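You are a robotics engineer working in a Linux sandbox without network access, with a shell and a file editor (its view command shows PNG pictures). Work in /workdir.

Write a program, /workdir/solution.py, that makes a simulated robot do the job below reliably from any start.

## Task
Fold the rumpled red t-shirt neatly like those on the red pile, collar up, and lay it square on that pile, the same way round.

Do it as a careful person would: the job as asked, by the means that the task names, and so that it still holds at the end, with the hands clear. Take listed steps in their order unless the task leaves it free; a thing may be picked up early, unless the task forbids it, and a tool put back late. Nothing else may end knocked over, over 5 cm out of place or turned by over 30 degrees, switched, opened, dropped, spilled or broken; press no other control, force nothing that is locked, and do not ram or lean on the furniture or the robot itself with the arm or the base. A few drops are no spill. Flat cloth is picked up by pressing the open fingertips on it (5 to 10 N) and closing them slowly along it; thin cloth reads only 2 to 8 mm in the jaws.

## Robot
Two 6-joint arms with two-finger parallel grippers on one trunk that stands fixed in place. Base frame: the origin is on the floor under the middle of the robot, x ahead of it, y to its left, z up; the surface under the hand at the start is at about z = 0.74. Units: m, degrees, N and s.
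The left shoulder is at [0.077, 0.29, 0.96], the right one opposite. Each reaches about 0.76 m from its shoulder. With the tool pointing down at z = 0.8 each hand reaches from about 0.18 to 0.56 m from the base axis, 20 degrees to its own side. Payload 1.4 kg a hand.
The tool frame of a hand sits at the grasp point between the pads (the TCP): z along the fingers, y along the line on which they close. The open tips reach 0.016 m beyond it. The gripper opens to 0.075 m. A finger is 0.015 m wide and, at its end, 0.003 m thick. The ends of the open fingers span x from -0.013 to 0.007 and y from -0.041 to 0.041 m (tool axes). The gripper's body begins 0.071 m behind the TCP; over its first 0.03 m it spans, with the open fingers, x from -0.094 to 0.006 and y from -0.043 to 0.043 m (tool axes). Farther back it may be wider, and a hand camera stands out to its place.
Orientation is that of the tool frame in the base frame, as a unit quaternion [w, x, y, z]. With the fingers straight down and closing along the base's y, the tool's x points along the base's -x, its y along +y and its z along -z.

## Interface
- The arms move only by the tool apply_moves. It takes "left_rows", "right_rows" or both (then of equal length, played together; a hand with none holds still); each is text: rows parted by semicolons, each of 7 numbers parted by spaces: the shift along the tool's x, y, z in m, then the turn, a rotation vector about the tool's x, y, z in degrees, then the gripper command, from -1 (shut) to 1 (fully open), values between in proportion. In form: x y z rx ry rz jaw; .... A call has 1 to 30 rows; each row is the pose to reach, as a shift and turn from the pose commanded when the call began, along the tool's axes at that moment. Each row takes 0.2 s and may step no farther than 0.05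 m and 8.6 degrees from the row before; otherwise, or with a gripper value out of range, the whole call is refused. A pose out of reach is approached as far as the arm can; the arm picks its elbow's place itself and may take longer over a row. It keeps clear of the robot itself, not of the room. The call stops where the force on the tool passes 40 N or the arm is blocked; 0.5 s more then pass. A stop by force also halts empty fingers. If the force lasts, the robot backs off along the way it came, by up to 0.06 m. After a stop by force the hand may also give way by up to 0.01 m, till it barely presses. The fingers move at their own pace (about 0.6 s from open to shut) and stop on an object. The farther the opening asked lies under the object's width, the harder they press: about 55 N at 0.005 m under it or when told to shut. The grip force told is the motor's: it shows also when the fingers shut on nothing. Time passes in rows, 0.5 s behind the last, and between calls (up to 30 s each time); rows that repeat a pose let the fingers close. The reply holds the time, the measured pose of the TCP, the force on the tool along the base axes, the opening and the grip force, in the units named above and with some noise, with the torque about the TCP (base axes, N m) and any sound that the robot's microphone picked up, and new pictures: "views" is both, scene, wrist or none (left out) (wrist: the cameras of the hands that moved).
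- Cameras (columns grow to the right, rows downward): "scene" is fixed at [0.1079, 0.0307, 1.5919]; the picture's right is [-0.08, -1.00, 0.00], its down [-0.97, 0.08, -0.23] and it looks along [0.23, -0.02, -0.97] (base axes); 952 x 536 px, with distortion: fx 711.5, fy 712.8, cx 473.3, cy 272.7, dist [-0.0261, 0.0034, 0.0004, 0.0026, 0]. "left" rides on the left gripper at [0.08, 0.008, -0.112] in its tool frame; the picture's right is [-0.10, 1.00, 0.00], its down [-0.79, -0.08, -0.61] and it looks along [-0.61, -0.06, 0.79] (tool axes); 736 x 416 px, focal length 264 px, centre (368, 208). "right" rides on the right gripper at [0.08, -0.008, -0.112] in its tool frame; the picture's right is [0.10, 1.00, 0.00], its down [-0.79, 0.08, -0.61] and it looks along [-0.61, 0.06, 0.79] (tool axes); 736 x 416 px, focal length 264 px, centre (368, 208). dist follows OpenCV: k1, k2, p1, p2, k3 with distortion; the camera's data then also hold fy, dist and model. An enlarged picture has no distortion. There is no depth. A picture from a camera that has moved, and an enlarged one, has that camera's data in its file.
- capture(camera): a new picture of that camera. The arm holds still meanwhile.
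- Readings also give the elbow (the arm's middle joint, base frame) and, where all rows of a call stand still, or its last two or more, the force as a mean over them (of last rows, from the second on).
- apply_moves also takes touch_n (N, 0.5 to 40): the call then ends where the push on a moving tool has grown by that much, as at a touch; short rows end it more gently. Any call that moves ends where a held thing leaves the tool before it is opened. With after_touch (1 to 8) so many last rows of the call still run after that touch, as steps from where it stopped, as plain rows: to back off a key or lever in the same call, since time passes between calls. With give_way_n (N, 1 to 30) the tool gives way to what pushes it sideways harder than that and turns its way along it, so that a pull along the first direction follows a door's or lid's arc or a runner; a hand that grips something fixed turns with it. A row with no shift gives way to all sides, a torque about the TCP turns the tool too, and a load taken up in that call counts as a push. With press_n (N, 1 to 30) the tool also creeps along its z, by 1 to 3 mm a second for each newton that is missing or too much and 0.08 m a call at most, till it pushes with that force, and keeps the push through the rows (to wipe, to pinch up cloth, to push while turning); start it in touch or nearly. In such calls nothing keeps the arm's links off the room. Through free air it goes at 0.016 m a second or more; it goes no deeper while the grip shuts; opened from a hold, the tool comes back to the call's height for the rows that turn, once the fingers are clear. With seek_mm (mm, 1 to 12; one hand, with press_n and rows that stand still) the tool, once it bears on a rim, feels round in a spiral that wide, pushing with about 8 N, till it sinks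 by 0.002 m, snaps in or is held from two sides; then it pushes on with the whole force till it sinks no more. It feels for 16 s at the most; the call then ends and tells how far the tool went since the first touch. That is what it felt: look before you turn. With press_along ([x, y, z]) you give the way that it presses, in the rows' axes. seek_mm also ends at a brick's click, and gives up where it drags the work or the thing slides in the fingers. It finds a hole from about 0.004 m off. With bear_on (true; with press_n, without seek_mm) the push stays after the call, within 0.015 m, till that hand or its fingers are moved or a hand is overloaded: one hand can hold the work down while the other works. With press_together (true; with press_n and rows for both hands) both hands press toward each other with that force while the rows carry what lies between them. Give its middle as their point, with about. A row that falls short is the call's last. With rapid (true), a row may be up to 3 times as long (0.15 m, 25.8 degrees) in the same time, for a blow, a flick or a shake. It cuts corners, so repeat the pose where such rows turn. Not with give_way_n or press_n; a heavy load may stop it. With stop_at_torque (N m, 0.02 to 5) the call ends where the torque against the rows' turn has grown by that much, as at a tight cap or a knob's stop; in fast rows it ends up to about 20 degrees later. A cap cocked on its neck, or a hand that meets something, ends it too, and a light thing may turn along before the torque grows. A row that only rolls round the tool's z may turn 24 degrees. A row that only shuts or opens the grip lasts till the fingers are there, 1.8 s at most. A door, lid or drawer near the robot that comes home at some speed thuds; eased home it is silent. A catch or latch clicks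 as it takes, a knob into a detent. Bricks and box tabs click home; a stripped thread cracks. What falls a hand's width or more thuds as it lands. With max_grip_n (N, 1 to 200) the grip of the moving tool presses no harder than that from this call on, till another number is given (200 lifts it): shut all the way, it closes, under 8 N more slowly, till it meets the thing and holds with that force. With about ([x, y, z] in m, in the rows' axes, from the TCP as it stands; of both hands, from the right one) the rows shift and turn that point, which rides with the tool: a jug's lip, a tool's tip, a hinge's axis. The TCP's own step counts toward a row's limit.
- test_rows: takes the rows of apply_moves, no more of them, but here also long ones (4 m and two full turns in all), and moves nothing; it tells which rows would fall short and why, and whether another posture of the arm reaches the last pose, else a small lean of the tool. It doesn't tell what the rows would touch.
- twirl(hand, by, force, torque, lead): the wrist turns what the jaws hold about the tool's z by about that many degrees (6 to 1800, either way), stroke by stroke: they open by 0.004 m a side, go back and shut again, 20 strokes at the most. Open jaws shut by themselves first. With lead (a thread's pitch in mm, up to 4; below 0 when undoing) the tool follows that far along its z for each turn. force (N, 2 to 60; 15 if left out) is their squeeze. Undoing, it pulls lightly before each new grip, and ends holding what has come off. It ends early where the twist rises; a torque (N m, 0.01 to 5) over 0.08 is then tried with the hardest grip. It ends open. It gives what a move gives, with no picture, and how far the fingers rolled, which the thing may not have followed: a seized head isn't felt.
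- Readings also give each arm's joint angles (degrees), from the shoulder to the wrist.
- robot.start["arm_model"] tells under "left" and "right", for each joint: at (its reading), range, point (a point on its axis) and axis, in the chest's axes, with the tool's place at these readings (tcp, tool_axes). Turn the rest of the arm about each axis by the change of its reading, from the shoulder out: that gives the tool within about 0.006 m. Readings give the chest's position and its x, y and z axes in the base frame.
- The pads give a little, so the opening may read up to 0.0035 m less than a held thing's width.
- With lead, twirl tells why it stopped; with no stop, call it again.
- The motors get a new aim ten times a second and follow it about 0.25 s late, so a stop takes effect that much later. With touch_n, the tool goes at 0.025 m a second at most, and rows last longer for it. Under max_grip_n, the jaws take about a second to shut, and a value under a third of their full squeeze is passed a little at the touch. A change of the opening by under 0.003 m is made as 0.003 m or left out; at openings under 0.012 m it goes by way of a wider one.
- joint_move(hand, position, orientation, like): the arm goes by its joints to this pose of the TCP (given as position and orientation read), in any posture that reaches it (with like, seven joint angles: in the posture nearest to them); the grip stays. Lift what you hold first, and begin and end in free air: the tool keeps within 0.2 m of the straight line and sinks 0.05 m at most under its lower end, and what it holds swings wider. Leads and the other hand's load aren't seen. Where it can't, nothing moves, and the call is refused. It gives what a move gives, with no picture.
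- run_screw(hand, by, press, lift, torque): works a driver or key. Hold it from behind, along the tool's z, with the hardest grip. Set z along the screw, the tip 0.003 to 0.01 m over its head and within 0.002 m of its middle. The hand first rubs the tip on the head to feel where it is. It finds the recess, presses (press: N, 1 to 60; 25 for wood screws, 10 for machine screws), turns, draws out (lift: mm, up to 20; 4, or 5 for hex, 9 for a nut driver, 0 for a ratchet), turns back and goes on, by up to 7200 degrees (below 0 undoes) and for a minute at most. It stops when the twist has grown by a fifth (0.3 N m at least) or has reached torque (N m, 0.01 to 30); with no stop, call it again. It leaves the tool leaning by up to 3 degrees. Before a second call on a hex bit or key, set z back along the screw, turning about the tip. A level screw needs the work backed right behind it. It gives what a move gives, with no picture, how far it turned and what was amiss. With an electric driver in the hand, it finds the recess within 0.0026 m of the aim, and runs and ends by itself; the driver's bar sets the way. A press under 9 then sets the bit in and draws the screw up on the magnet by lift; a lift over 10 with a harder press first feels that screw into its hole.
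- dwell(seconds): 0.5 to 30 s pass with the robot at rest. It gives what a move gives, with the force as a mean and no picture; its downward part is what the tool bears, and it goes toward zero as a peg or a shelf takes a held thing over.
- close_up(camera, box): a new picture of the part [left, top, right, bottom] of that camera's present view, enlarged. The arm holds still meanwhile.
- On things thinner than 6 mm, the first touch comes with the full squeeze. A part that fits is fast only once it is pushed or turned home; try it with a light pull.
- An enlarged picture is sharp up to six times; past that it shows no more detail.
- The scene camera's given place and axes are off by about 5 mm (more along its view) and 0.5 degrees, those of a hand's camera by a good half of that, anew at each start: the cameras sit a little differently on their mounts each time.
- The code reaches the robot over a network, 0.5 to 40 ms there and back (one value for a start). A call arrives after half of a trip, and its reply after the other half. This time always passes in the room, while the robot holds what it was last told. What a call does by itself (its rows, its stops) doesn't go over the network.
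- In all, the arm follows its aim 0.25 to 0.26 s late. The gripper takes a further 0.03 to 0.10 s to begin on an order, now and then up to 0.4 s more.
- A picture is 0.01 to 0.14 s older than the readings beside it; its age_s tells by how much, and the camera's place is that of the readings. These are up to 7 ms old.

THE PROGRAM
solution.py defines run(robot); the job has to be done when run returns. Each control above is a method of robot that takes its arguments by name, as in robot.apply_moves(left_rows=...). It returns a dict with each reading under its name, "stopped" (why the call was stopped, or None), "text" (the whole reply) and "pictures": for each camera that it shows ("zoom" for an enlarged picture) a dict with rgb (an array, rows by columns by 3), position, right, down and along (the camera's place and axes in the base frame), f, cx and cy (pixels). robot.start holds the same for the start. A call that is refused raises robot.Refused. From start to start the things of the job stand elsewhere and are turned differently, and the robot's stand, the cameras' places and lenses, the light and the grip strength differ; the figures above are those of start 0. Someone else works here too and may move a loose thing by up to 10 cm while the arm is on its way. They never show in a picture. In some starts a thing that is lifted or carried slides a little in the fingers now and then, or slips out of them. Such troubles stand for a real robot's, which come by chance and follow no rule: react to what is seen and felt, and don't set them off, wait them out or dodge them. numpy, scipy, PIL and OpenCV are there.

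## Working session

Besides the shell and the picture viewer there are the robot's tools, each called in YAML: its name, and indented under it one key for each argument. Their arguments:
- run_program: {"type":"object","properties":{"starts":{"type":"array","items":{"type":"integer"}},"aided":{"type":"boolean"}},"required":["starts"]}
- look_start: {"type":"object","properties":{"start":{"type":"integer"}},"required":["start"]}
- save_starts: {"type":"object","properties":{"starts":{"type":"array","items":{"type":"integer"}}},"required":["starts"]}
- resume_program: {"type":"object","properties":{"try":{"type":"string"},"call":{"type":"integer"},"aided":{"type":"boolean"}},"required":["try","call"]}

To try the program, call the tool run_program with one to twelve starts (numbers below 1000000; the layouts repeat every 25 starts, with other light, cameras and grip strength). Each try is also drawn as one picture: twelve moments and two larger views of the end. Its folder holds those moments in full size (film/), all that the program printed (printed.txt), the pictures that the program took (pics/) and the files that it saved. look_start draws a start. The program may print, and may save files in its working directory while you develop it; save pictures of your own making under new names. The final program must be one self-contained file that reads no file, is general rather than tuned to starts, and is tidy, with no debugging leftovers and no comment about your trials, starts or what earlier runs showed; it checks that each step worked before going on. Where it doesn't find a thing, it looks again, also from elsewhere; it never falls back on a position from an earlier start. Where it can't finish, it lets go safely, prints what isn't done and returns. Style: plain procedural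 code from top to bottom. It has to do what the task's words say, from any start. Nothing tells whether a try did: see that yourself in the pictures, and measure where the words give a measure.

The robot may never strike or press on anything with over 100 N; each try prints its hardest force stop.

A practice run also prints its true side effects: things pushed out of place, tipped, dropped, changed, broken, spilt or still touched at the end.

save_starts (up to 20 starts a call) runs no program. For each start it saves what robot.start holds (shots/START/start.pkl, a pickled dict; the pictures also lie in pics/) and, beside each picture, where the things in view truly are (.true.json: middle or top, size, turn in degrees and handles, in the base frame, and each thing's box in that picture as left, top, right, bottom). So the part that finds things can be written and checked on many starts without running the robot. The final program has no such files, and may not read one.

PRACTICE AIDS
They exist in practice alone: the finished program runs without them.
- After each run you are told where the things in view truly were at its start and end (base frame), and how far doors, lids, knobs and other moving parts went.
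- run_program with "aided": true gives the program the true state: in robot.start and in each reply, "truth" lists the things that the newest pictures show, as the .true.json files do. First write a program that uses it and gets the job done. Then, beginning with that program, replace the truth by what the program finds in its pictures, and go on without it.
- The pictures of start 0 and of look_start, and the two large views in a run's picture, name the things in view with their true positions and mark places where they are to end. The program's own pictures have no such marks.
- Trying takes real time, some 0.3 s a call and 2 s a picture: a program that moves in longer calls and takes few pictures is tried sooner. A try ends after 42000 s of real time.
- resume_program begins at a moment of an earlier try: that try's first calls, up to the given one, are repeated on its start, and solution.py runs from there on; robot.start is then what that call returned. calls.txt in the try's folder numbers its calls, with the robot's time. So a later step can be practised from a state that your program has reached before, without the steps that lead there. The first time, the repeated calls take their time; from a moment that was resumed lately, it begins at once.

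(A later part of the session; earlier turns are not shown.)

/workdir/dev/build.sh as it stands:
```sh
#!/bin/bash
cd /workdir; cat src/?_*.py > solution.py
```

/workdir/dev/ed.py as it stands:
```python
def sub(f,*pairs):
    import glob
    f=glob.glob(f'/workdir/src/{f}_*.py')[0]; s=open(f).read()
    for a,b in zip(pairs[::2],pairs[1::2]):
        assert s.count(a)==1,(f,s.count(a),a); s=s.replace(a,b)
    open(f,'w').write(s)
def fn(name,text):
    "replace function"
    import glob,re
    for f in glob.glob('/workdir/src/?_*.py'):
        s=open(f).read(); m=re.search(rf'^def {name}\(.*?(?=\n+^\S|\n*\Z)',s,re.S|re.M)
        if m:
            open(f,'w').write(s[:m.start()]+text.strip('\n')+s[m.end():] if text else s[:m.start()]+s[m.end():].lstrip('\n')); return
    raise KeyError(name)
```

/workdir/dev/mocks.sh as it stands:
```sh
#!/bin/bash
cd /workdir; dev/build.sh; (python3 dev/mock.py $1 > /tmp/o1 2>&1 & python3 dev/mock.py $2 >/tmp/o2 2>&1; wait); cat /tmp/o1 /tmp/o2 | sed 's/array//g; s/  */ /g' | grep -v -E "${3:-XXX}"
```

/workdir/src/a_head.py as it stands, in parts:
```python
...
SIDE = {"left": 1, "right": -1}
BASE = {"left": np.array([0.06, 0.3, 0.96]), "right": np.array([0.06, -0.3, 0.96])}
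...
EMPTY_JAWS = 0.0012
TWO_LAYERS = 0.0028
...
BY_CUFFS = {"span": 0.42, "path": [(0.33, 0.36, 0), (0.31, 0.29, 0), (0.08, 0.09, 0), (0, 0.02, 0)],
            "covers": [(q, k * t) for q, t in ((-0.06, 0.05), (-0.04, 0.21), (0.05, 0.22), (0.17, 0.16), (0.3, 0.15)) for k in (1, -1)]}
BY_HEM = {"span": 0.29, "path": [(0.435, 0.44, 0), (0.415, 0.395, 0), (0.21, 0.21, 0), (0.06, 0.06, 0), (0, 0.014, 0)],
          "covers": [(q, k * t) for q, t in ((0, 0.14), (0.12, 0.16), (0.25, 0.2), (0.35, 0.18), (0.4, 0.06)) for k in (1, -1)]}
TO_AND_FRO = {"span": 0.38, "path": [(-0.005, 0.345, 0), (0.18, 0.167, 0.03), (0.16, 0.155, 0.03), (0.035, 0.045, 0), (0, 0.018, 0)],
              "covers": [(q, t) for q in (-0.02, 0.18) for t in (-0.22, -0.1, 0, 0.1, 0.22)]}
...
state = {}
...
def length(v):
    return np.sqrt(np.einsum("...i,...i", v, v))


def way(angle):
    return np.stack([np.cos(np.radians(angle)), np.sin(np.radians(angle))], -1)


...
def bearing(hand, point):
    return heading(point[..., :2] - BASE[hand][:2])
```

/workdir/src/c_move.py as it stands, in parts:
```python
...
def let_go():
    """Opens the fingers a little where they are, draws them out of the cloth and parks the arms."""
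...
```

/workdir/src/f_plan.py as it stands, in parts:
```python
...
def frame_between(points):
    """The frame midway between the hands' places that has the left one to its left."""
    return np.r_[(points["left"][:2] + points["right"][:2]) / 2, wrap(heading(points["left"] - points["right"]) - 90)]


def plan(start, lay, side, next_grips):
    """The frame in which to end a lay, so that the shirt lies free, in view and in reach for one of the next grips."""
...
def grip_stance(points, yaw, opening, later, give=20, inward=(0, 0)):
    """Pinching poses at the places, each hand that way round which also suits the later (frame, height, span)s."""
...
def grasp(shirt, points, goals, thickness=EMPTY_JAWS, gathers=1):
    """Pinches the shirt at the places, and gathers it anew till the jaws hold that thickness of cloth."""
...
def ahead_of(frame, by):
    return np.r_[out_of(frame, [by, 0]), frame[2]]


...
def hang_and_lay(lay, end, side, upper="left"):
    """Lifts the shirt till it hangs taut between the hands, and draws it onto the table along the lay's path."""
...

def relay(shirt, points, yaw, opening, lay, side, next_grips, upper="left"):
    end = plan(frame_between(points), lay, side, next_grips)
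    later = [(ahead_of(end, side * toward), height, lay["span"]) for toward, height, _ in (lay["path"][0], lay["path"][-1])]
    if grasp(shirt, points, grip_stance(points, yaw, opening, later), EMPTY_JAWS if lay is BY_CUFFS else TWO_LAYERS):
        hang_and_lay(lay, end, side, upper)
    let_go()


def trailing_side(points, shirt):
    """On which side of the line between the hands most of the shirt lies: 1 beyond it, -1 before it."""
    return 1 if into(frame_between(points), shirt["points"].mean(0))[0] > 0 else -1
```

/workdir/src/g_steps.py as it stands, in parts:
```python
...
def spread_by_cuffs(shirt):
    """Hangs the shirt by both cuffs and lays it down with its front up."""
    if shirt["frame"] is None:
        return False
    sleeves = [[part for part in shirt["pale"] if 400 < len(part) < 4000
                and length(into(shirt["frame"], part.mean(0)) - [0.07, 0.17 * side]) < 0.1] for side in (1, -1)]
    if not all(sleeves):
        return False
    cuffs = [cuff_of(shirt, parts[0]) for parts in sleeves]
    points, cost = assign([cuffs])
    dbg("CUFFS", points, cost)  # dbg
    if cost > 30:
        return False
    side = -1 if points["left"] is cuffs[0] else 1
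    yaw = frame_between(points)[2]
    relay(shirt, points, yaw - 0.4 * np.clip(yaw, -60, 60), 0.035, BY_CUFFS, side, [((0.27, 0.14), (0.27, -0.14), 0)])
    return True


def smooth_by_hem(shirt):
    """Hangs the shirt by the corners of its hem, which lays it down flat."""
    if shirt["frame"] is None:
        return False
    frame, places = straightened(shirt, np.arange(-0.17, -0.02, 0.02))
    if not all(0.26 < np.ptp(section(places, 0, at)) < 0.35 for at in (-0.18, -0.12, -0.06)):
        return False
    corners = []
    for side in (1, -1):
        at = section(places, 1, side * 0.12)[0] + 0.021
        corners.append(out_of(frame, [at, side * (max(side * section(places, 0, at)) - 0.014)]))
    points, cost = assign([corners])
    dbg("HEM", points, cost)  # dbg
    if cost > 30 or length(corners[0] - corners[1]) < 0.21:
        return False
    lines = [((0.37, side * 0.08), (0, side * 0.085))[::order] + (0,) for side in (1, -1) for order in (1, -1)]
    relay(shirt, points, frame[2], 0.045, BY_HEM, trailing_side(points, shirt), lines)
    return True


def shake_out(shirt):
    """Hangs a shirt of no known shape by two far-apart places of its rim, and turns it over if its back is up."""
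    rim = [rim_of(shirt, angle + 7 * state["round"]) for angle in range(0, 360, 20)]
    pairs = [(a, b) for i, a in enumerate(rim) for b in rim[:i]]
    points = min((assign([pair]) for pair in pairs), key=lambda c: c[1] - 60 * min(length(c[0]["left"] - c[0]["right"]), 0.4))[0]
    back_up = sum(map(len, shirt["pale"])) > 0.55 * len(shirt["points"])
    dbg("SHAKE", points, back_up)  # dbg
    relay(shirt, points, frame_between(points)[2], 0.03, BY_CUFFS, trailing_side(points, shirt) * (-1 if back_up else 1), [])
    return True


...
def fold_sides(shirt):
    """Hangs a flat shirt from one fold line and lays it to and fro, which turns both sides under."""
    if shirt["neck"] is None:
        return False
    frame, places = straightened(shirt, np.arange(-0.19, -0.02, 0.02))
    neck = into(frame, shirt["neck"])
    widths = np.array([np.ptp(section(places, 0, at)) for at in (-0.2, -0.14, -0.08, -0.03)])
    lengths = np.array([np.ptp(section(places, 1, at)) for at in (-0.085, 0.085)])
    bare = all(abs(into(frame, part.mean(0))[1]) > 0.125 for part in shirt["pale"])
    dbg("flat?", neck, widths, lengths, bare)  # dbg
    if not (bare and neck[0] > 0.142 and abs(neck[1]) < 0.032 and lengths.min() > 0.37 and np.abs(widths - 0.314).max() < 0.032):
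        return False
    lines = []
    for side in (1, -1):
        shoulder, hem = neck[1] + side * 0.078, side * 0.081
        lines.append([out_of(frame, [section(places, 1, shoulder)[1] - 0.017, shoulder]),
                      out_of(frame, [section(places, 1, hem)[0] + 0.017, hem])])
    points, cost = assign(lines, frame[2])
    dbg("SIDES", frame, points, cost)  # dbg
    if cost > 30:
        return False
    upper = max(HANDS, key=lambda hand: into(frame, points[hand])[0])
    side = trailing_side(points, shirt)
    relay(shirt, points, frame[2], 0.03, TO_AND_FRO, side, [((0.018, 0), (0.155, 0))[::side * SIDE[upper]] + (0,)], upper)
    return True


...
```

View /workdir/pics/a.png

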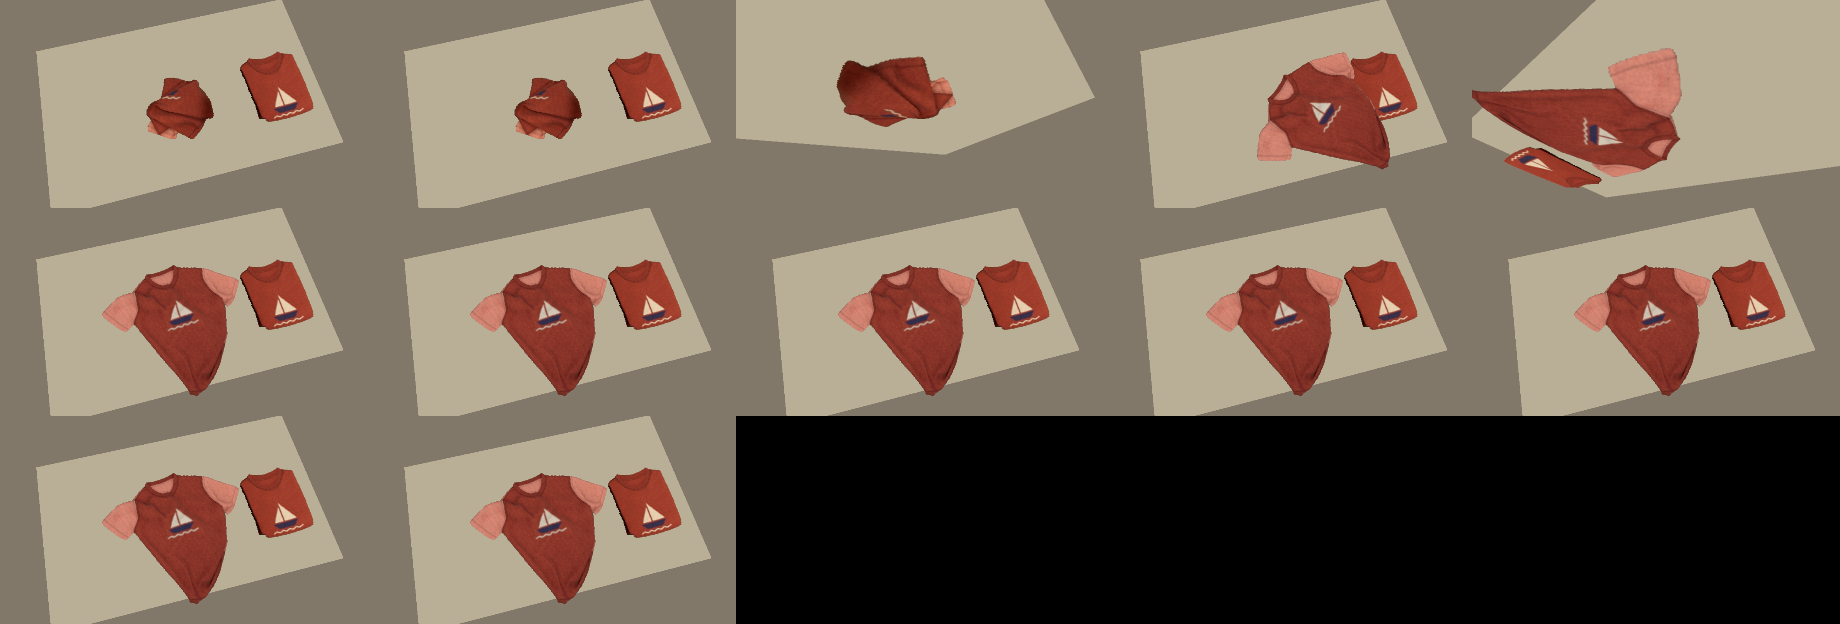

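```bash
cd /workdir && python3 - <<'E'
import sys; sys.path.insert(0,'dev')
from ed import *
fn('relay','''
def relay(shirt, points, yaw, opening, lay, side, next_grips, upper="left"):
    """Takes the shirt up at two places and lays it down anew. Tells whether the hands could get to them."""
    end = plan(frame_between(points), lay, side, next_grips)
    later = [(ahead_of(end, side * toward), height, lay["span"]) for toward, height, _ in (lay["path"][0], lay["path"][-1])]
    goals = grip_stance(points, yaw, opening, later)
    if grasp(shirt, points, goals, EMPTY_JAWS if lay is BY_CUFFS else TWO_LAYERS):
        hang_and_lay(lay, end, side, upper)
    let_go()
    return goals is not None
''')
sub('g','''    yaw = frame_between(points)[2]
    relay(shirt, points, yaw - 0.4 * np.clip(yaw, -60, 60), 0.035, BY_CUFFS, side, [((0.27, 0.14), (0.27, -0.14), 0)])
    return True
''','''    for hand, point in points.items():
        point -= max(length(point + state["offset"] - BASE[hand][:2]) - 0.645, 0) * way(bearing(hand, point))
    yaw = frame_between(points)[2]
    return relay(shirt, points, yaw - 0.4 * np.clip(yaw, -60, 60), 0.035, BY_CUFFS, side, [((0.27, 0.14), (0.27, -0.14), 0)])
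''','''    relay(shirt, points, frame[2], 0.045, BY_HEM, trailing_side(points, shirt), lines)
    return True
''','''    return relay(shirt, points, frame[2], 0.045, BY_HEM, trailing_side(points, shirt), lines)
''','''    relay(shirt, points, frame_between(points)[2], 0.03, BY_CUFFS, trailing_side(points, shirt) * (-1 if back_up else 1), [])
    return True
''','''    return relay(shirt, points, frame_between(points)[2], 0.03, BY_CUFFS, trailing_side(points, shirt) * (-1 if back_up else 1), [])
''','''    relay(shirt, points, frame[2], 0.03, TO_AND_FRO, side, [((0.018, 0), (0.155, 0))[::side * SIDE[upper]] + (0,)], upper)
    return True
''','''    return relay(shirt, points, frame[2], 0.03, TO_AND_FRO, side, [((0.018, 0), (0.155, 0))[::side * SIDE[upper]] + (0,)], upper)
''')
E
dev/mocks.sh 22,2,12,11 15,5,8,3,19 'XX' | cut -c1-170
```

```text
== start 22 pile [ 0.587 0.026 46. ] heap [ 0.375 0.265 21.552] off [0.008 0.01 0. ]
 sim 131.3 calls 57 cpu 3.9
[1|3.1] stance {'right': ([78., 3., 15.])} [(5, 5), (0, 0)]
[1|12.9] stance {'left': ([ 23., -14., -6.])} [(16, 16), (0, 0)]
[1|19.0] plan [ 0.304 0.105 36.532] -> [ 0.24 0.26 -15. ] side 1 cost 10.5
[2|32.9] plan [ 0.384 0.29 40.289] -> [0.57 0.22 0. ] side -1 cost 10.9
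[2|32.9] stance {'left': ([24., -5., -2.]), 'right': ([39., 31., 25.])} [(5, 2), (57, 55), (18, 14), (71, 67)]
[3|54.8] plan [ 0.283 0.211 -0.383] -> [ 0.24 0.38 -22.5 ] side 1 cost 52.1
[3|54.8] stance {'left': ([0., 0., 0.]), 'right': ([0., 0., 0.])} [(12, 0), (16, 1), (18, 5), (22, 6)]
[3|66.4] !! tight left [ 0.695 0.352 1.18 -53.038 70. 40. 0. ] -0.003
[3|67.1] !! tight left [ 0.699 0.361 1.18 -53.038 70. 40. 0. ] -0.012
[3|67.8] !! tight left [ 0.694 0.353 1.18 -52.507 70. 45. 0. ] -0.003
[4|78.2] plan [ 0.375 0.23 67.72 ] -> [ 0.345 0.24 37.5 ] side 1 cost 16.7
[4|78.2] stance {'left': ([-24., -14., 6.]), 'right': ([21., 37., 15.])} [(73, 72), (210, 110), (214, 114), (252, 152)]
[4|78.2] plan [ 0.237 0.37 -22.939] -> [ 0.24 0.38 -22.5 ] side 1 cost 52.1
[4|78.2] stance {'left': ([-23., 0., -0.]), 'right': ([-38., -24., 18.])} [(14, 1), (50, 35), (14, 1), (50, 35)]
[4|90.2] !! tight left [ 0.694 0.353 1.18 -53.364 70. 40. 0. ] -0.003
[4|90.9] !! tight left [ 0.698 0.362 1.18 -53.364 70. 40. 0. ] -0.012
[5|91.6] !! tight left [ 0.693 0.354 1.18 -52.731 70. 45. 0. ] -0.003
[5|107.4] ONTO PILE [ 0.308 0.371 -107.76 ] 0.18036988654363162 [ 0.583 0.014 46.688] [ 0.115 0.11 0.027 -0.058 -0.093 0. 0. -0. -0. -0. ]
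[5|107.4] stance {'left': ([-18., -14., 5.]), 'right': ([176., 25., -2.])} [(416, 316), (399, 299), (500, 400), (480, 380)]
[6|117.3] ONTO PILE [ 0.308 0.371 -107.76 ] 0.18036988654363162 [ 0.583 0.014 46.688] [ 0.115 0.11 0.027 -0.058 -0.093 -0. 0. -0. -0. -0. ]
[6|117.3] stance {'left': ([-18., -14., 5.]), 'right': ([176., 25., -2.])} [(416, 316), (399, 299), (500, 400), (480, 380)]
[6|127.2] ONTO PILE [ 0.308 0.371 -107.76 ] 0.18036988654363162 [ 0.583 0.014 46.688] [ 0.115 0.11 0.027 -0.058 -0.093 0. 0. -0. -0. -0. ]
[6|127.2] stance {'left': ([-18., -14., 5.]), 'right': ([176., 25., -2.])} [(416, 316), (399, 299), (500, 400), (480, 380)]
== start 2 pile [ 0.383 -0.247 1. ] heap [ 0.359 0.036 -15.06 ] off [-0.003 0.006 0. ]
 landed [0.14 0.311] 20.2
 landed [0.005 0.011] 1.3
 sim 121.9 calls 61 cpu 4.6
[7|2.7] stance {'right': ([41., 0., 0.])} [(23, 23), (0, 0)]
[8|11.9] stance {'left': ([-14., -15., 4.])} [(12, 12), (0, 0)]
[8|18.6] plan [ 0.257 -0.05 13.294] -> [ 0.285 0.08 -7.5 ] side 1 cost 0.1
[8|31.5] plan [ 0.443 0.137 54.124] -> [0.615 0.06 0. ] side -1 cost 0.5
[9|31.5] stance {'left': ([32., 0., 0.]), 'right': ([32., 34., 21.])} [(2, 1), (73, 71), (9, 4), (80, 73)]
[10|51.5] plan [ 0.329 0.052 -0.456] -> [0.24 0.1 0. ] side 1 cost 0.2
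[10|51.5] stance {'left': ([-0., 0., -0.]), 'right': ([-0., 0., -0.])} [(6, 0), (8, 2), (15, 5), (17, 7)]
[11|73.3] plan [ 0.425 0.013 -89.622] -> [ 0.465 -0.04 -75. ] side -1 cost 0.1
[12|73.3] stance {'left': ([-1., 35., -1.]), 'right': ([-16., -10., 3.])} [(4, 2), (8, 3), (41, 38), (79, 73)]
[12|96.6] ONTO PILE [ 0.432 0.022 19.653] 0.1803928249222878 [ 0.388 -0.245 2.285] [ 0.115 0.11 0.027 -0.058 -0.093 0. 0. 0. -0. -0. ]
[13|96.6] stance {'left': ([-70., 13., -38.]), 'right': ([-70., -3., 9.])} [(28, 16), (28, 16), (2, 0), (2, 0)]
== start 12 pile [ 0.433 -0.197 1. ] heap [ 0.411 0.108 -46.397] off [-0.005 -0.011 0. ]
 landed [0.121 0.257] 18.5
 landed [ 0.003 -0.002] 1.0
 sim 124.4 calls 60 cpu 4.0
[14|2.7] stance {'right': ([10., 10., 2.])} [(1, 1), (0, 0)]
[14|12.5] stance {'left': ([-45., 0., -0.])} [(2, 2), (0, 0)]
[14|18.4] plan [ 0.297 0.097 -11.104] -> [ 0.345 0.18 -30. ] side 1 cost 0.1
[15|32.3] plan [ 0.514 0.17 31.513] -> [0.645 0.16 7.5 ] side -1 cost 0.2
[15|32.3] stance {'left': ([19., 0., 0.]), 'right': ([19., 33., 11.])} [(3, 1), (43, 39), (14, 7), (55, 44)]
[16|52.1] plan [0.364 0.114 6.901] -> [0.24 0.12 7.5 ] side 1 cost 0.9
[16|52.1] stance {'left': ([7., 0., 0.]), 'right': ([7., 0., 0.])} [(6, 0), (9, 2), (15, 5), (17, 7)]
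[17|73.4] plan [ 0.434 0.056 -82.235] -> [ 0.495 -0.02 -75. ] side -1 cost 0.8
[17|73.4] stance {'left': ([ 7., 35., 4.]), 'right': ([ 7., -10., -1.])} [(4, 1), (10, 4), (29, 25), (52, 45)]
[18|99.3] ONTO PILE [ 0.464 0.04 19.398] 0.1803910524127481 [ 0.438 -0.189 1.979] [ 0.115 0.11 0.027 -0.058 -0.093 0. 0. -0. -0. 0. ]
[19|99.3] stance {'left': ([-71., 12., -33.]), 'right': ([109., -7., 19.])} [(18, 13), (22, 17), (2, 0), (26, 24)]
== start 11 pile [ 0.433 -0.347 1. ] heap [ 0.395 -0.041 -33.551] off [ 0.005 -0. 0. ]
 landed [0.122 0.354] 8.8
 landed [-0.001 0.003] 1.8
 sim 126.9 calls 63 cpu 3.8
[20|2.7] stance {'right': ([23., 0., 0.])} [(5, 5), (0, 0)]
[21|11.7] stance {'left': ([-32., 0., -0.])} [(13, 13), (0, 0)]
[21|18.2] plan [ 0.277 -0.085 0.248] -> [ 0.315 0. -7.5 ] side 1 cost 0.0
[21|31.5] plan [ 0.476 0.056 53.873] -> [ 0.615 0.02 15. ] side -1 cost 0.3
[22|31.5] stance {'left': ([32., 0., 0.]), 'right': ([32., 34., 21.])} [(3, 1), (58, 52), (14, 2), (69, 53)]
[22|52.2] plan [ 0.341 -0.062 14.685] -> [ 0.27 -0.04 7.5 ] side 1 cost 0.2
[23|52.2] stance {'left': ([15., 0., 0.]), 'right': ([15., 0., 0.])} [(7, 0), (34, 25), (8, 1), (35, 26)]
[23|77.1] plan [ 0.448 0.055 -83.059] -> [ 0.45 0.06 -75. ] side 1 cost 0.1
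[24|77.1] stance {'left': ([ 7., 40., 5.]), 'right': ([ 7., -5., -1.])} [(4, 1), (8, 4), (60, 56), (181, 81)]
[24|100.8] ONTO PILE [ 0.451 -0.008 10.376] 0.1808853012315572 [ 0.426 -0.344 2.768] [ 0.115 0.11 0.027 -0.058 -0.093 0. 0. 0. -0. -0. ]
[25|100.8] stance {'left': ([-80., 5., -30.]), 'right': ([-80., -3., 15.])} [(11, 5), (11, 5), (4, 0), (4, 0)]
== start 15 pile [ 0.383 -0.347 1. ] heap [ 0.371 -0.077 -10.778] off [-0.012 0.008 0. ]
 landed [0.131 0.335] 2.9
 landed [0.001 0.003] 1.2
 sim 120.5 calls 61 cpu 3.7
[1|2.7] stance {'right': ([45., 0., 0.])} [(11, 11), (0, 0)]
[1|11.3] stance {'left': ([-10., -15., 2.])} [(3, 3), (0, 0)]
[1|18.4] plan [ 0.267 -0.177 10.389] -> [ 0.285 -0.02 0. ] side 1 cost 0.1
[2|30.9] plan [ 0.436 0.059 61.087] -> [ 0.6 -0.02 7.5 ] side -1 cost 0.5
[2|30.9] stance {'left': ([37., -4., -3.]), 'right': ([37., 24., 18.])} [(2, 1), (35, 30), (8, 1), (41, 30)]
[3|51.3] plan [ 0.317 -0.064 7.185] -> [ 0.255 -0.04 7.5 ] side 1 cost 0.3
[3|51.3] stance {'left': ([7., 0., 0.]), 'right': ([7., 0., 0.])} [(5, 0), (13, 5), (7, 1), (15, 6)]
[4|71.5] plan [ 0.432 0.057 -83.097] -> [ 0.435 0.04 -82.5 ] side 1 cost 0.0
[4|71.5] stance {'left': ([ 7., 30., 3.]), 'right': ([ 7., -15., -2.])} [(3, 1), (7, 4), (23, 19), (26, 20)]
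[5|94.6] ONTO PILE [ 0.427 -0.027 2.994] 0.18048826838820226 [ 0.395 -0.353 2.159] [ 0.115 0.11 0.027 -0.058 -0.093 0. -0. -0. 0. 0. ]
[5|94.6] stance {'left': ([-87., 2., -30.]), 'right': ([-87., -1., 15.])} [(14, 2), (14, 2), (4, 0), (3, 0)]
== start 5 pile [ 0.433 -0.397 1. ] heap [ 0.491 -0.148 -9.879] off [-0.004 -0.006 0. ]
 landed [0.118 0.391] 17.4
 landed [ 0.002 -0.001] 0.9
 sim 124.2 calls 60 cpu 3.7
[7|2.7] stance {'right': ([46., 0., 0.])} [(5, 5), (0, 0)]
[7|11.3] stance {'left': ([-9., 5., -1.])} [(1, 1), (0, 0)]
[7|18.8] plan [ 0.365 -0.232 5.515] -> [ 0.315 -0.06 0. ] side 1 cost 0.0
[8|33.1] plan [ 0.464 0.018 60.798] -> [ 0.615 -0.02 15. ] side -1 cost 0.3
[8|33.1] stance {'left': ([37., 0., 0.]), 'right': ([37., 28., 21.])} [(2, 1), (54, 47), (9, 1), (61, 47)]
[9|52.7] plan [ 0.34 -0.102 14.572] -> [ 0.27 -0.06 7.5 ] side 1 cost 0.2
[9|52.7] stance {'left': ([15., 0., 0.]), 'right': ([15., 0., 0.])} [(6, 0), (56, 47), (6, 0), (56, 47)]
[10|73.0] plan [ 0.447 0.035 -83.208] -> [ 0.45 0.04 -67.5 ] side 1 cost 0.1
[10|73.0] stance {'left': ([ 6., 40., 4.]), 'right': ([ 6., -10., -1.])} [(3, 1), (8, 4), (64, 61), (80, 74)]
[11|99.1] ONTO PILE [ 0.46 -0.028 17.79 ] 0.1796874031057506 [ 0.44 -0.391 1.923] [ 0.115 0.106 0.027 -0.058 -0.093 0.04 0.032 -0. -0. 0. ]
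[11|99.1] stance {'left': ([-72., 9., -29.]), 'right': ([-72., -5., 14.])} [(48, 41), (48, 41), (6, 0), (5, 0)]
== start 8 pile [ 0.433 -0.497 1. ] heap [ 0.408 -0.215 -34.133] off [-0.008 0.007 0. ]
 landed [0.088 0.447] 38.0
 landed [-0.006 0.04 ] 1.4
 sim 122.1 calls 61 cpu 3.7
[12|3.1] stance {'right': ([22., 0., 0.])} [(15, 15), (0, 0)]
[13|11.3] stance {'left': ([-33., 0., -0.])} [(5, 5), (0, 0)]
[13|18.8] plan [ 0.285 -0.265 -6.481] -> [ 0.33 -0.16 -7.5 ] side 1 cost 0.0
[13|31.9] plan [ 0.486 -0.1 53.869] -> [ 0.615 -0.14 15. ] side -1 cost 0.3
[13|31.9] stance {'left': ([32., 0., 0.]), 'right': ([32., 25., 16.])} [(2, 1), (44, 35), (5, 1), (46, 35)]
[14|52.2] plan [ 0.337 -0.222 14.814] -> [ 0.27 -0.08 7.5 ] side 1 cost 0.6
[14|52.2] stance {'left': ([15., 0., 0.]), 'right': ([15., 0., 0.])} [(6, 0), (14, 5), (6, 0), (15, 5)]
[15|72.7] plan [ 0.445 0.017 -83.121] -> [ 0.42 -0.06 -45. ] side 1 cost 0.4
[15|72.7] stance {'left': ([ 6., 40., 5.]), 'right': ([ 6., -10., -1.])} [(2, 1), (10, 4), (55, 54), (76, 70)]
[17|95.0] ONTO PILE [ 0.452 -0.117 40.362] 0.17968441743005104 [ 0.438 -0.503 2.458] [ 0.103 0.102 0.023 -0.062 -0.093 0.12 0.116 0.068 0.04 0.036]
[17|95.0] stance {'left': ([-50., 19., -23.]), 'right': ([-50., -10., 11.])} [(299, 199), (298, 198), (9, 1), (6, 0)]
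== start 3 pile [ 0.483 -0.497 1. ] heap [ 0.511 -0.226 -41.652] off [-0.016 -0.002 0. ]
 landed [0.07 0.472] 41.0
 landed [-0.008 0.058] 1.0
 sim 127.7 calls 63 cpu 4.2
[18|2.9] stance {'right': ([14., 0., 0.])} [(43, 43), (0, 0)]
[19|11.5] stance {'left': ([-41., 15., -13.])} [(31, 31), (0, 0)]
[19|18.8] plan [ 0.368 -0.228 -25.403] -> [ 0.345 -0.14 -7.5 ] side 1 cost 0.2
[20|31.9] plan [ 0.498 -0.087 53.706] -> [ 0.645 -0.1 22.5 ] side -1 cost 0.2
[20|31.9] stance {'left': ([32., 0., 0.]), 'right': ([32., 25., 16.])} [(2, 1), (44, 34), (4, 1), (46, 34)]
[21|51.8] plan [ 0.379 -0.221 22.163] -> [ 0.315 -0.06 7.5 ] side 1 cost 4.2
[21|51.8] stance {'left': ([-157., -0., -0.]), 'right': ([23., 0., 0.])} [(8, 0), (15, 5), (8, 0), (15, 5)]
[22|78.3] plan [ 0.489 0.032 -83.131] -> [ 0.465 -0.02 -45. ] side 1 cost 0.7
[22|78.3] stance {'left': ([-23., 37., -16.]), 'right': ([7., 0., 0.])} [(5, 4), (12, 6), (80, 79), (182, 82)]
[23|101.2] ONTO PILE [ 0.498 -0.082 40.304] 0.18121367379373704 [ 0.5 -0.489 1.998] [ 0.047 0.05 0.019 -0.058 -0.097 0.12 0.12 0.1 0.068 0.056]
[23|101.2] stance {'left': ([-50., 26., -31.]), 'right': ([126., -9., 12.])} [(277, 177), (279, 179), (7, 1), (9, 2)]
== start 19 pile [ 0.658 0.026 46. ] heap [ 0.498 0.231 14.385] off [ 0.005 -0.004 0. ]
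 landed [-0.005 0.257] -94.4
 landed [ 0.002 -0. ] 1.3
 sim 132.3 calls 61 cpu 3.5
[25|3.3] stance {'right': ([71., 10., 28.])} [(47, 47), (1, 1)]
[25|13.3] stance {'left': ([16., 0., 0.])} [(2, 2), (0, 0)]
[25|19.2] plan [ 0.41 0.098 29.087] -> [ 0.315 0.34 -37.5 ] side 1 cost 6.9
[26|33.5] plan [ 0.473 0.305 21.299] -> [0.54 0.34 0. ] side -1 cost 2.1
[26|33.5] stance {'left': ([13., 0., 0.]), 'right': ([28., 35., 19.])} [(4, 2), (79, 77), (10, 7), (182, 82)]
[27|54.7] plan [ 0.253 0.331 -0.425] -> [ 0.255 0.34 -22.5 ] side 1 cost 15.9
[27|54.7] stance {'left': ([-0., 0., -0.]), 'right': ([-45., 0., -0.])} [(10, 5), (11, 5), (12, 7), (13, 8)]
[28|78.7] plan [ 0.391 0.19 67.812] -> [ 0.36 0.22 37.5 ] side 1 cost 14.5
[28|78.7] stance {'left': ([-23., -14., 6.]), 'right': ([22., 37., 15.])} [(29, 28), (65, 64), (79, 78), (214, 114)]
[29|105.4] ONTO PILE [ 0.403 0.274 -47.89 ] 0.17905098241801382 [ 0.654 0.03 47.372] [ 0.095 0.094 0.027 -0.058 -0.093 0.088 0.076 0. -0. -0. ]
[29|105.4] stance {'left': ([ 42., -15., -13.]), 'right': ([42., 26., 23.])} [(13, 1), (235, 135), (64, 60), (275, 175)]
```

```bash
cd /workdir && dev/build.sh && python3 -c "import solution"
```

```text
(no output)
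```

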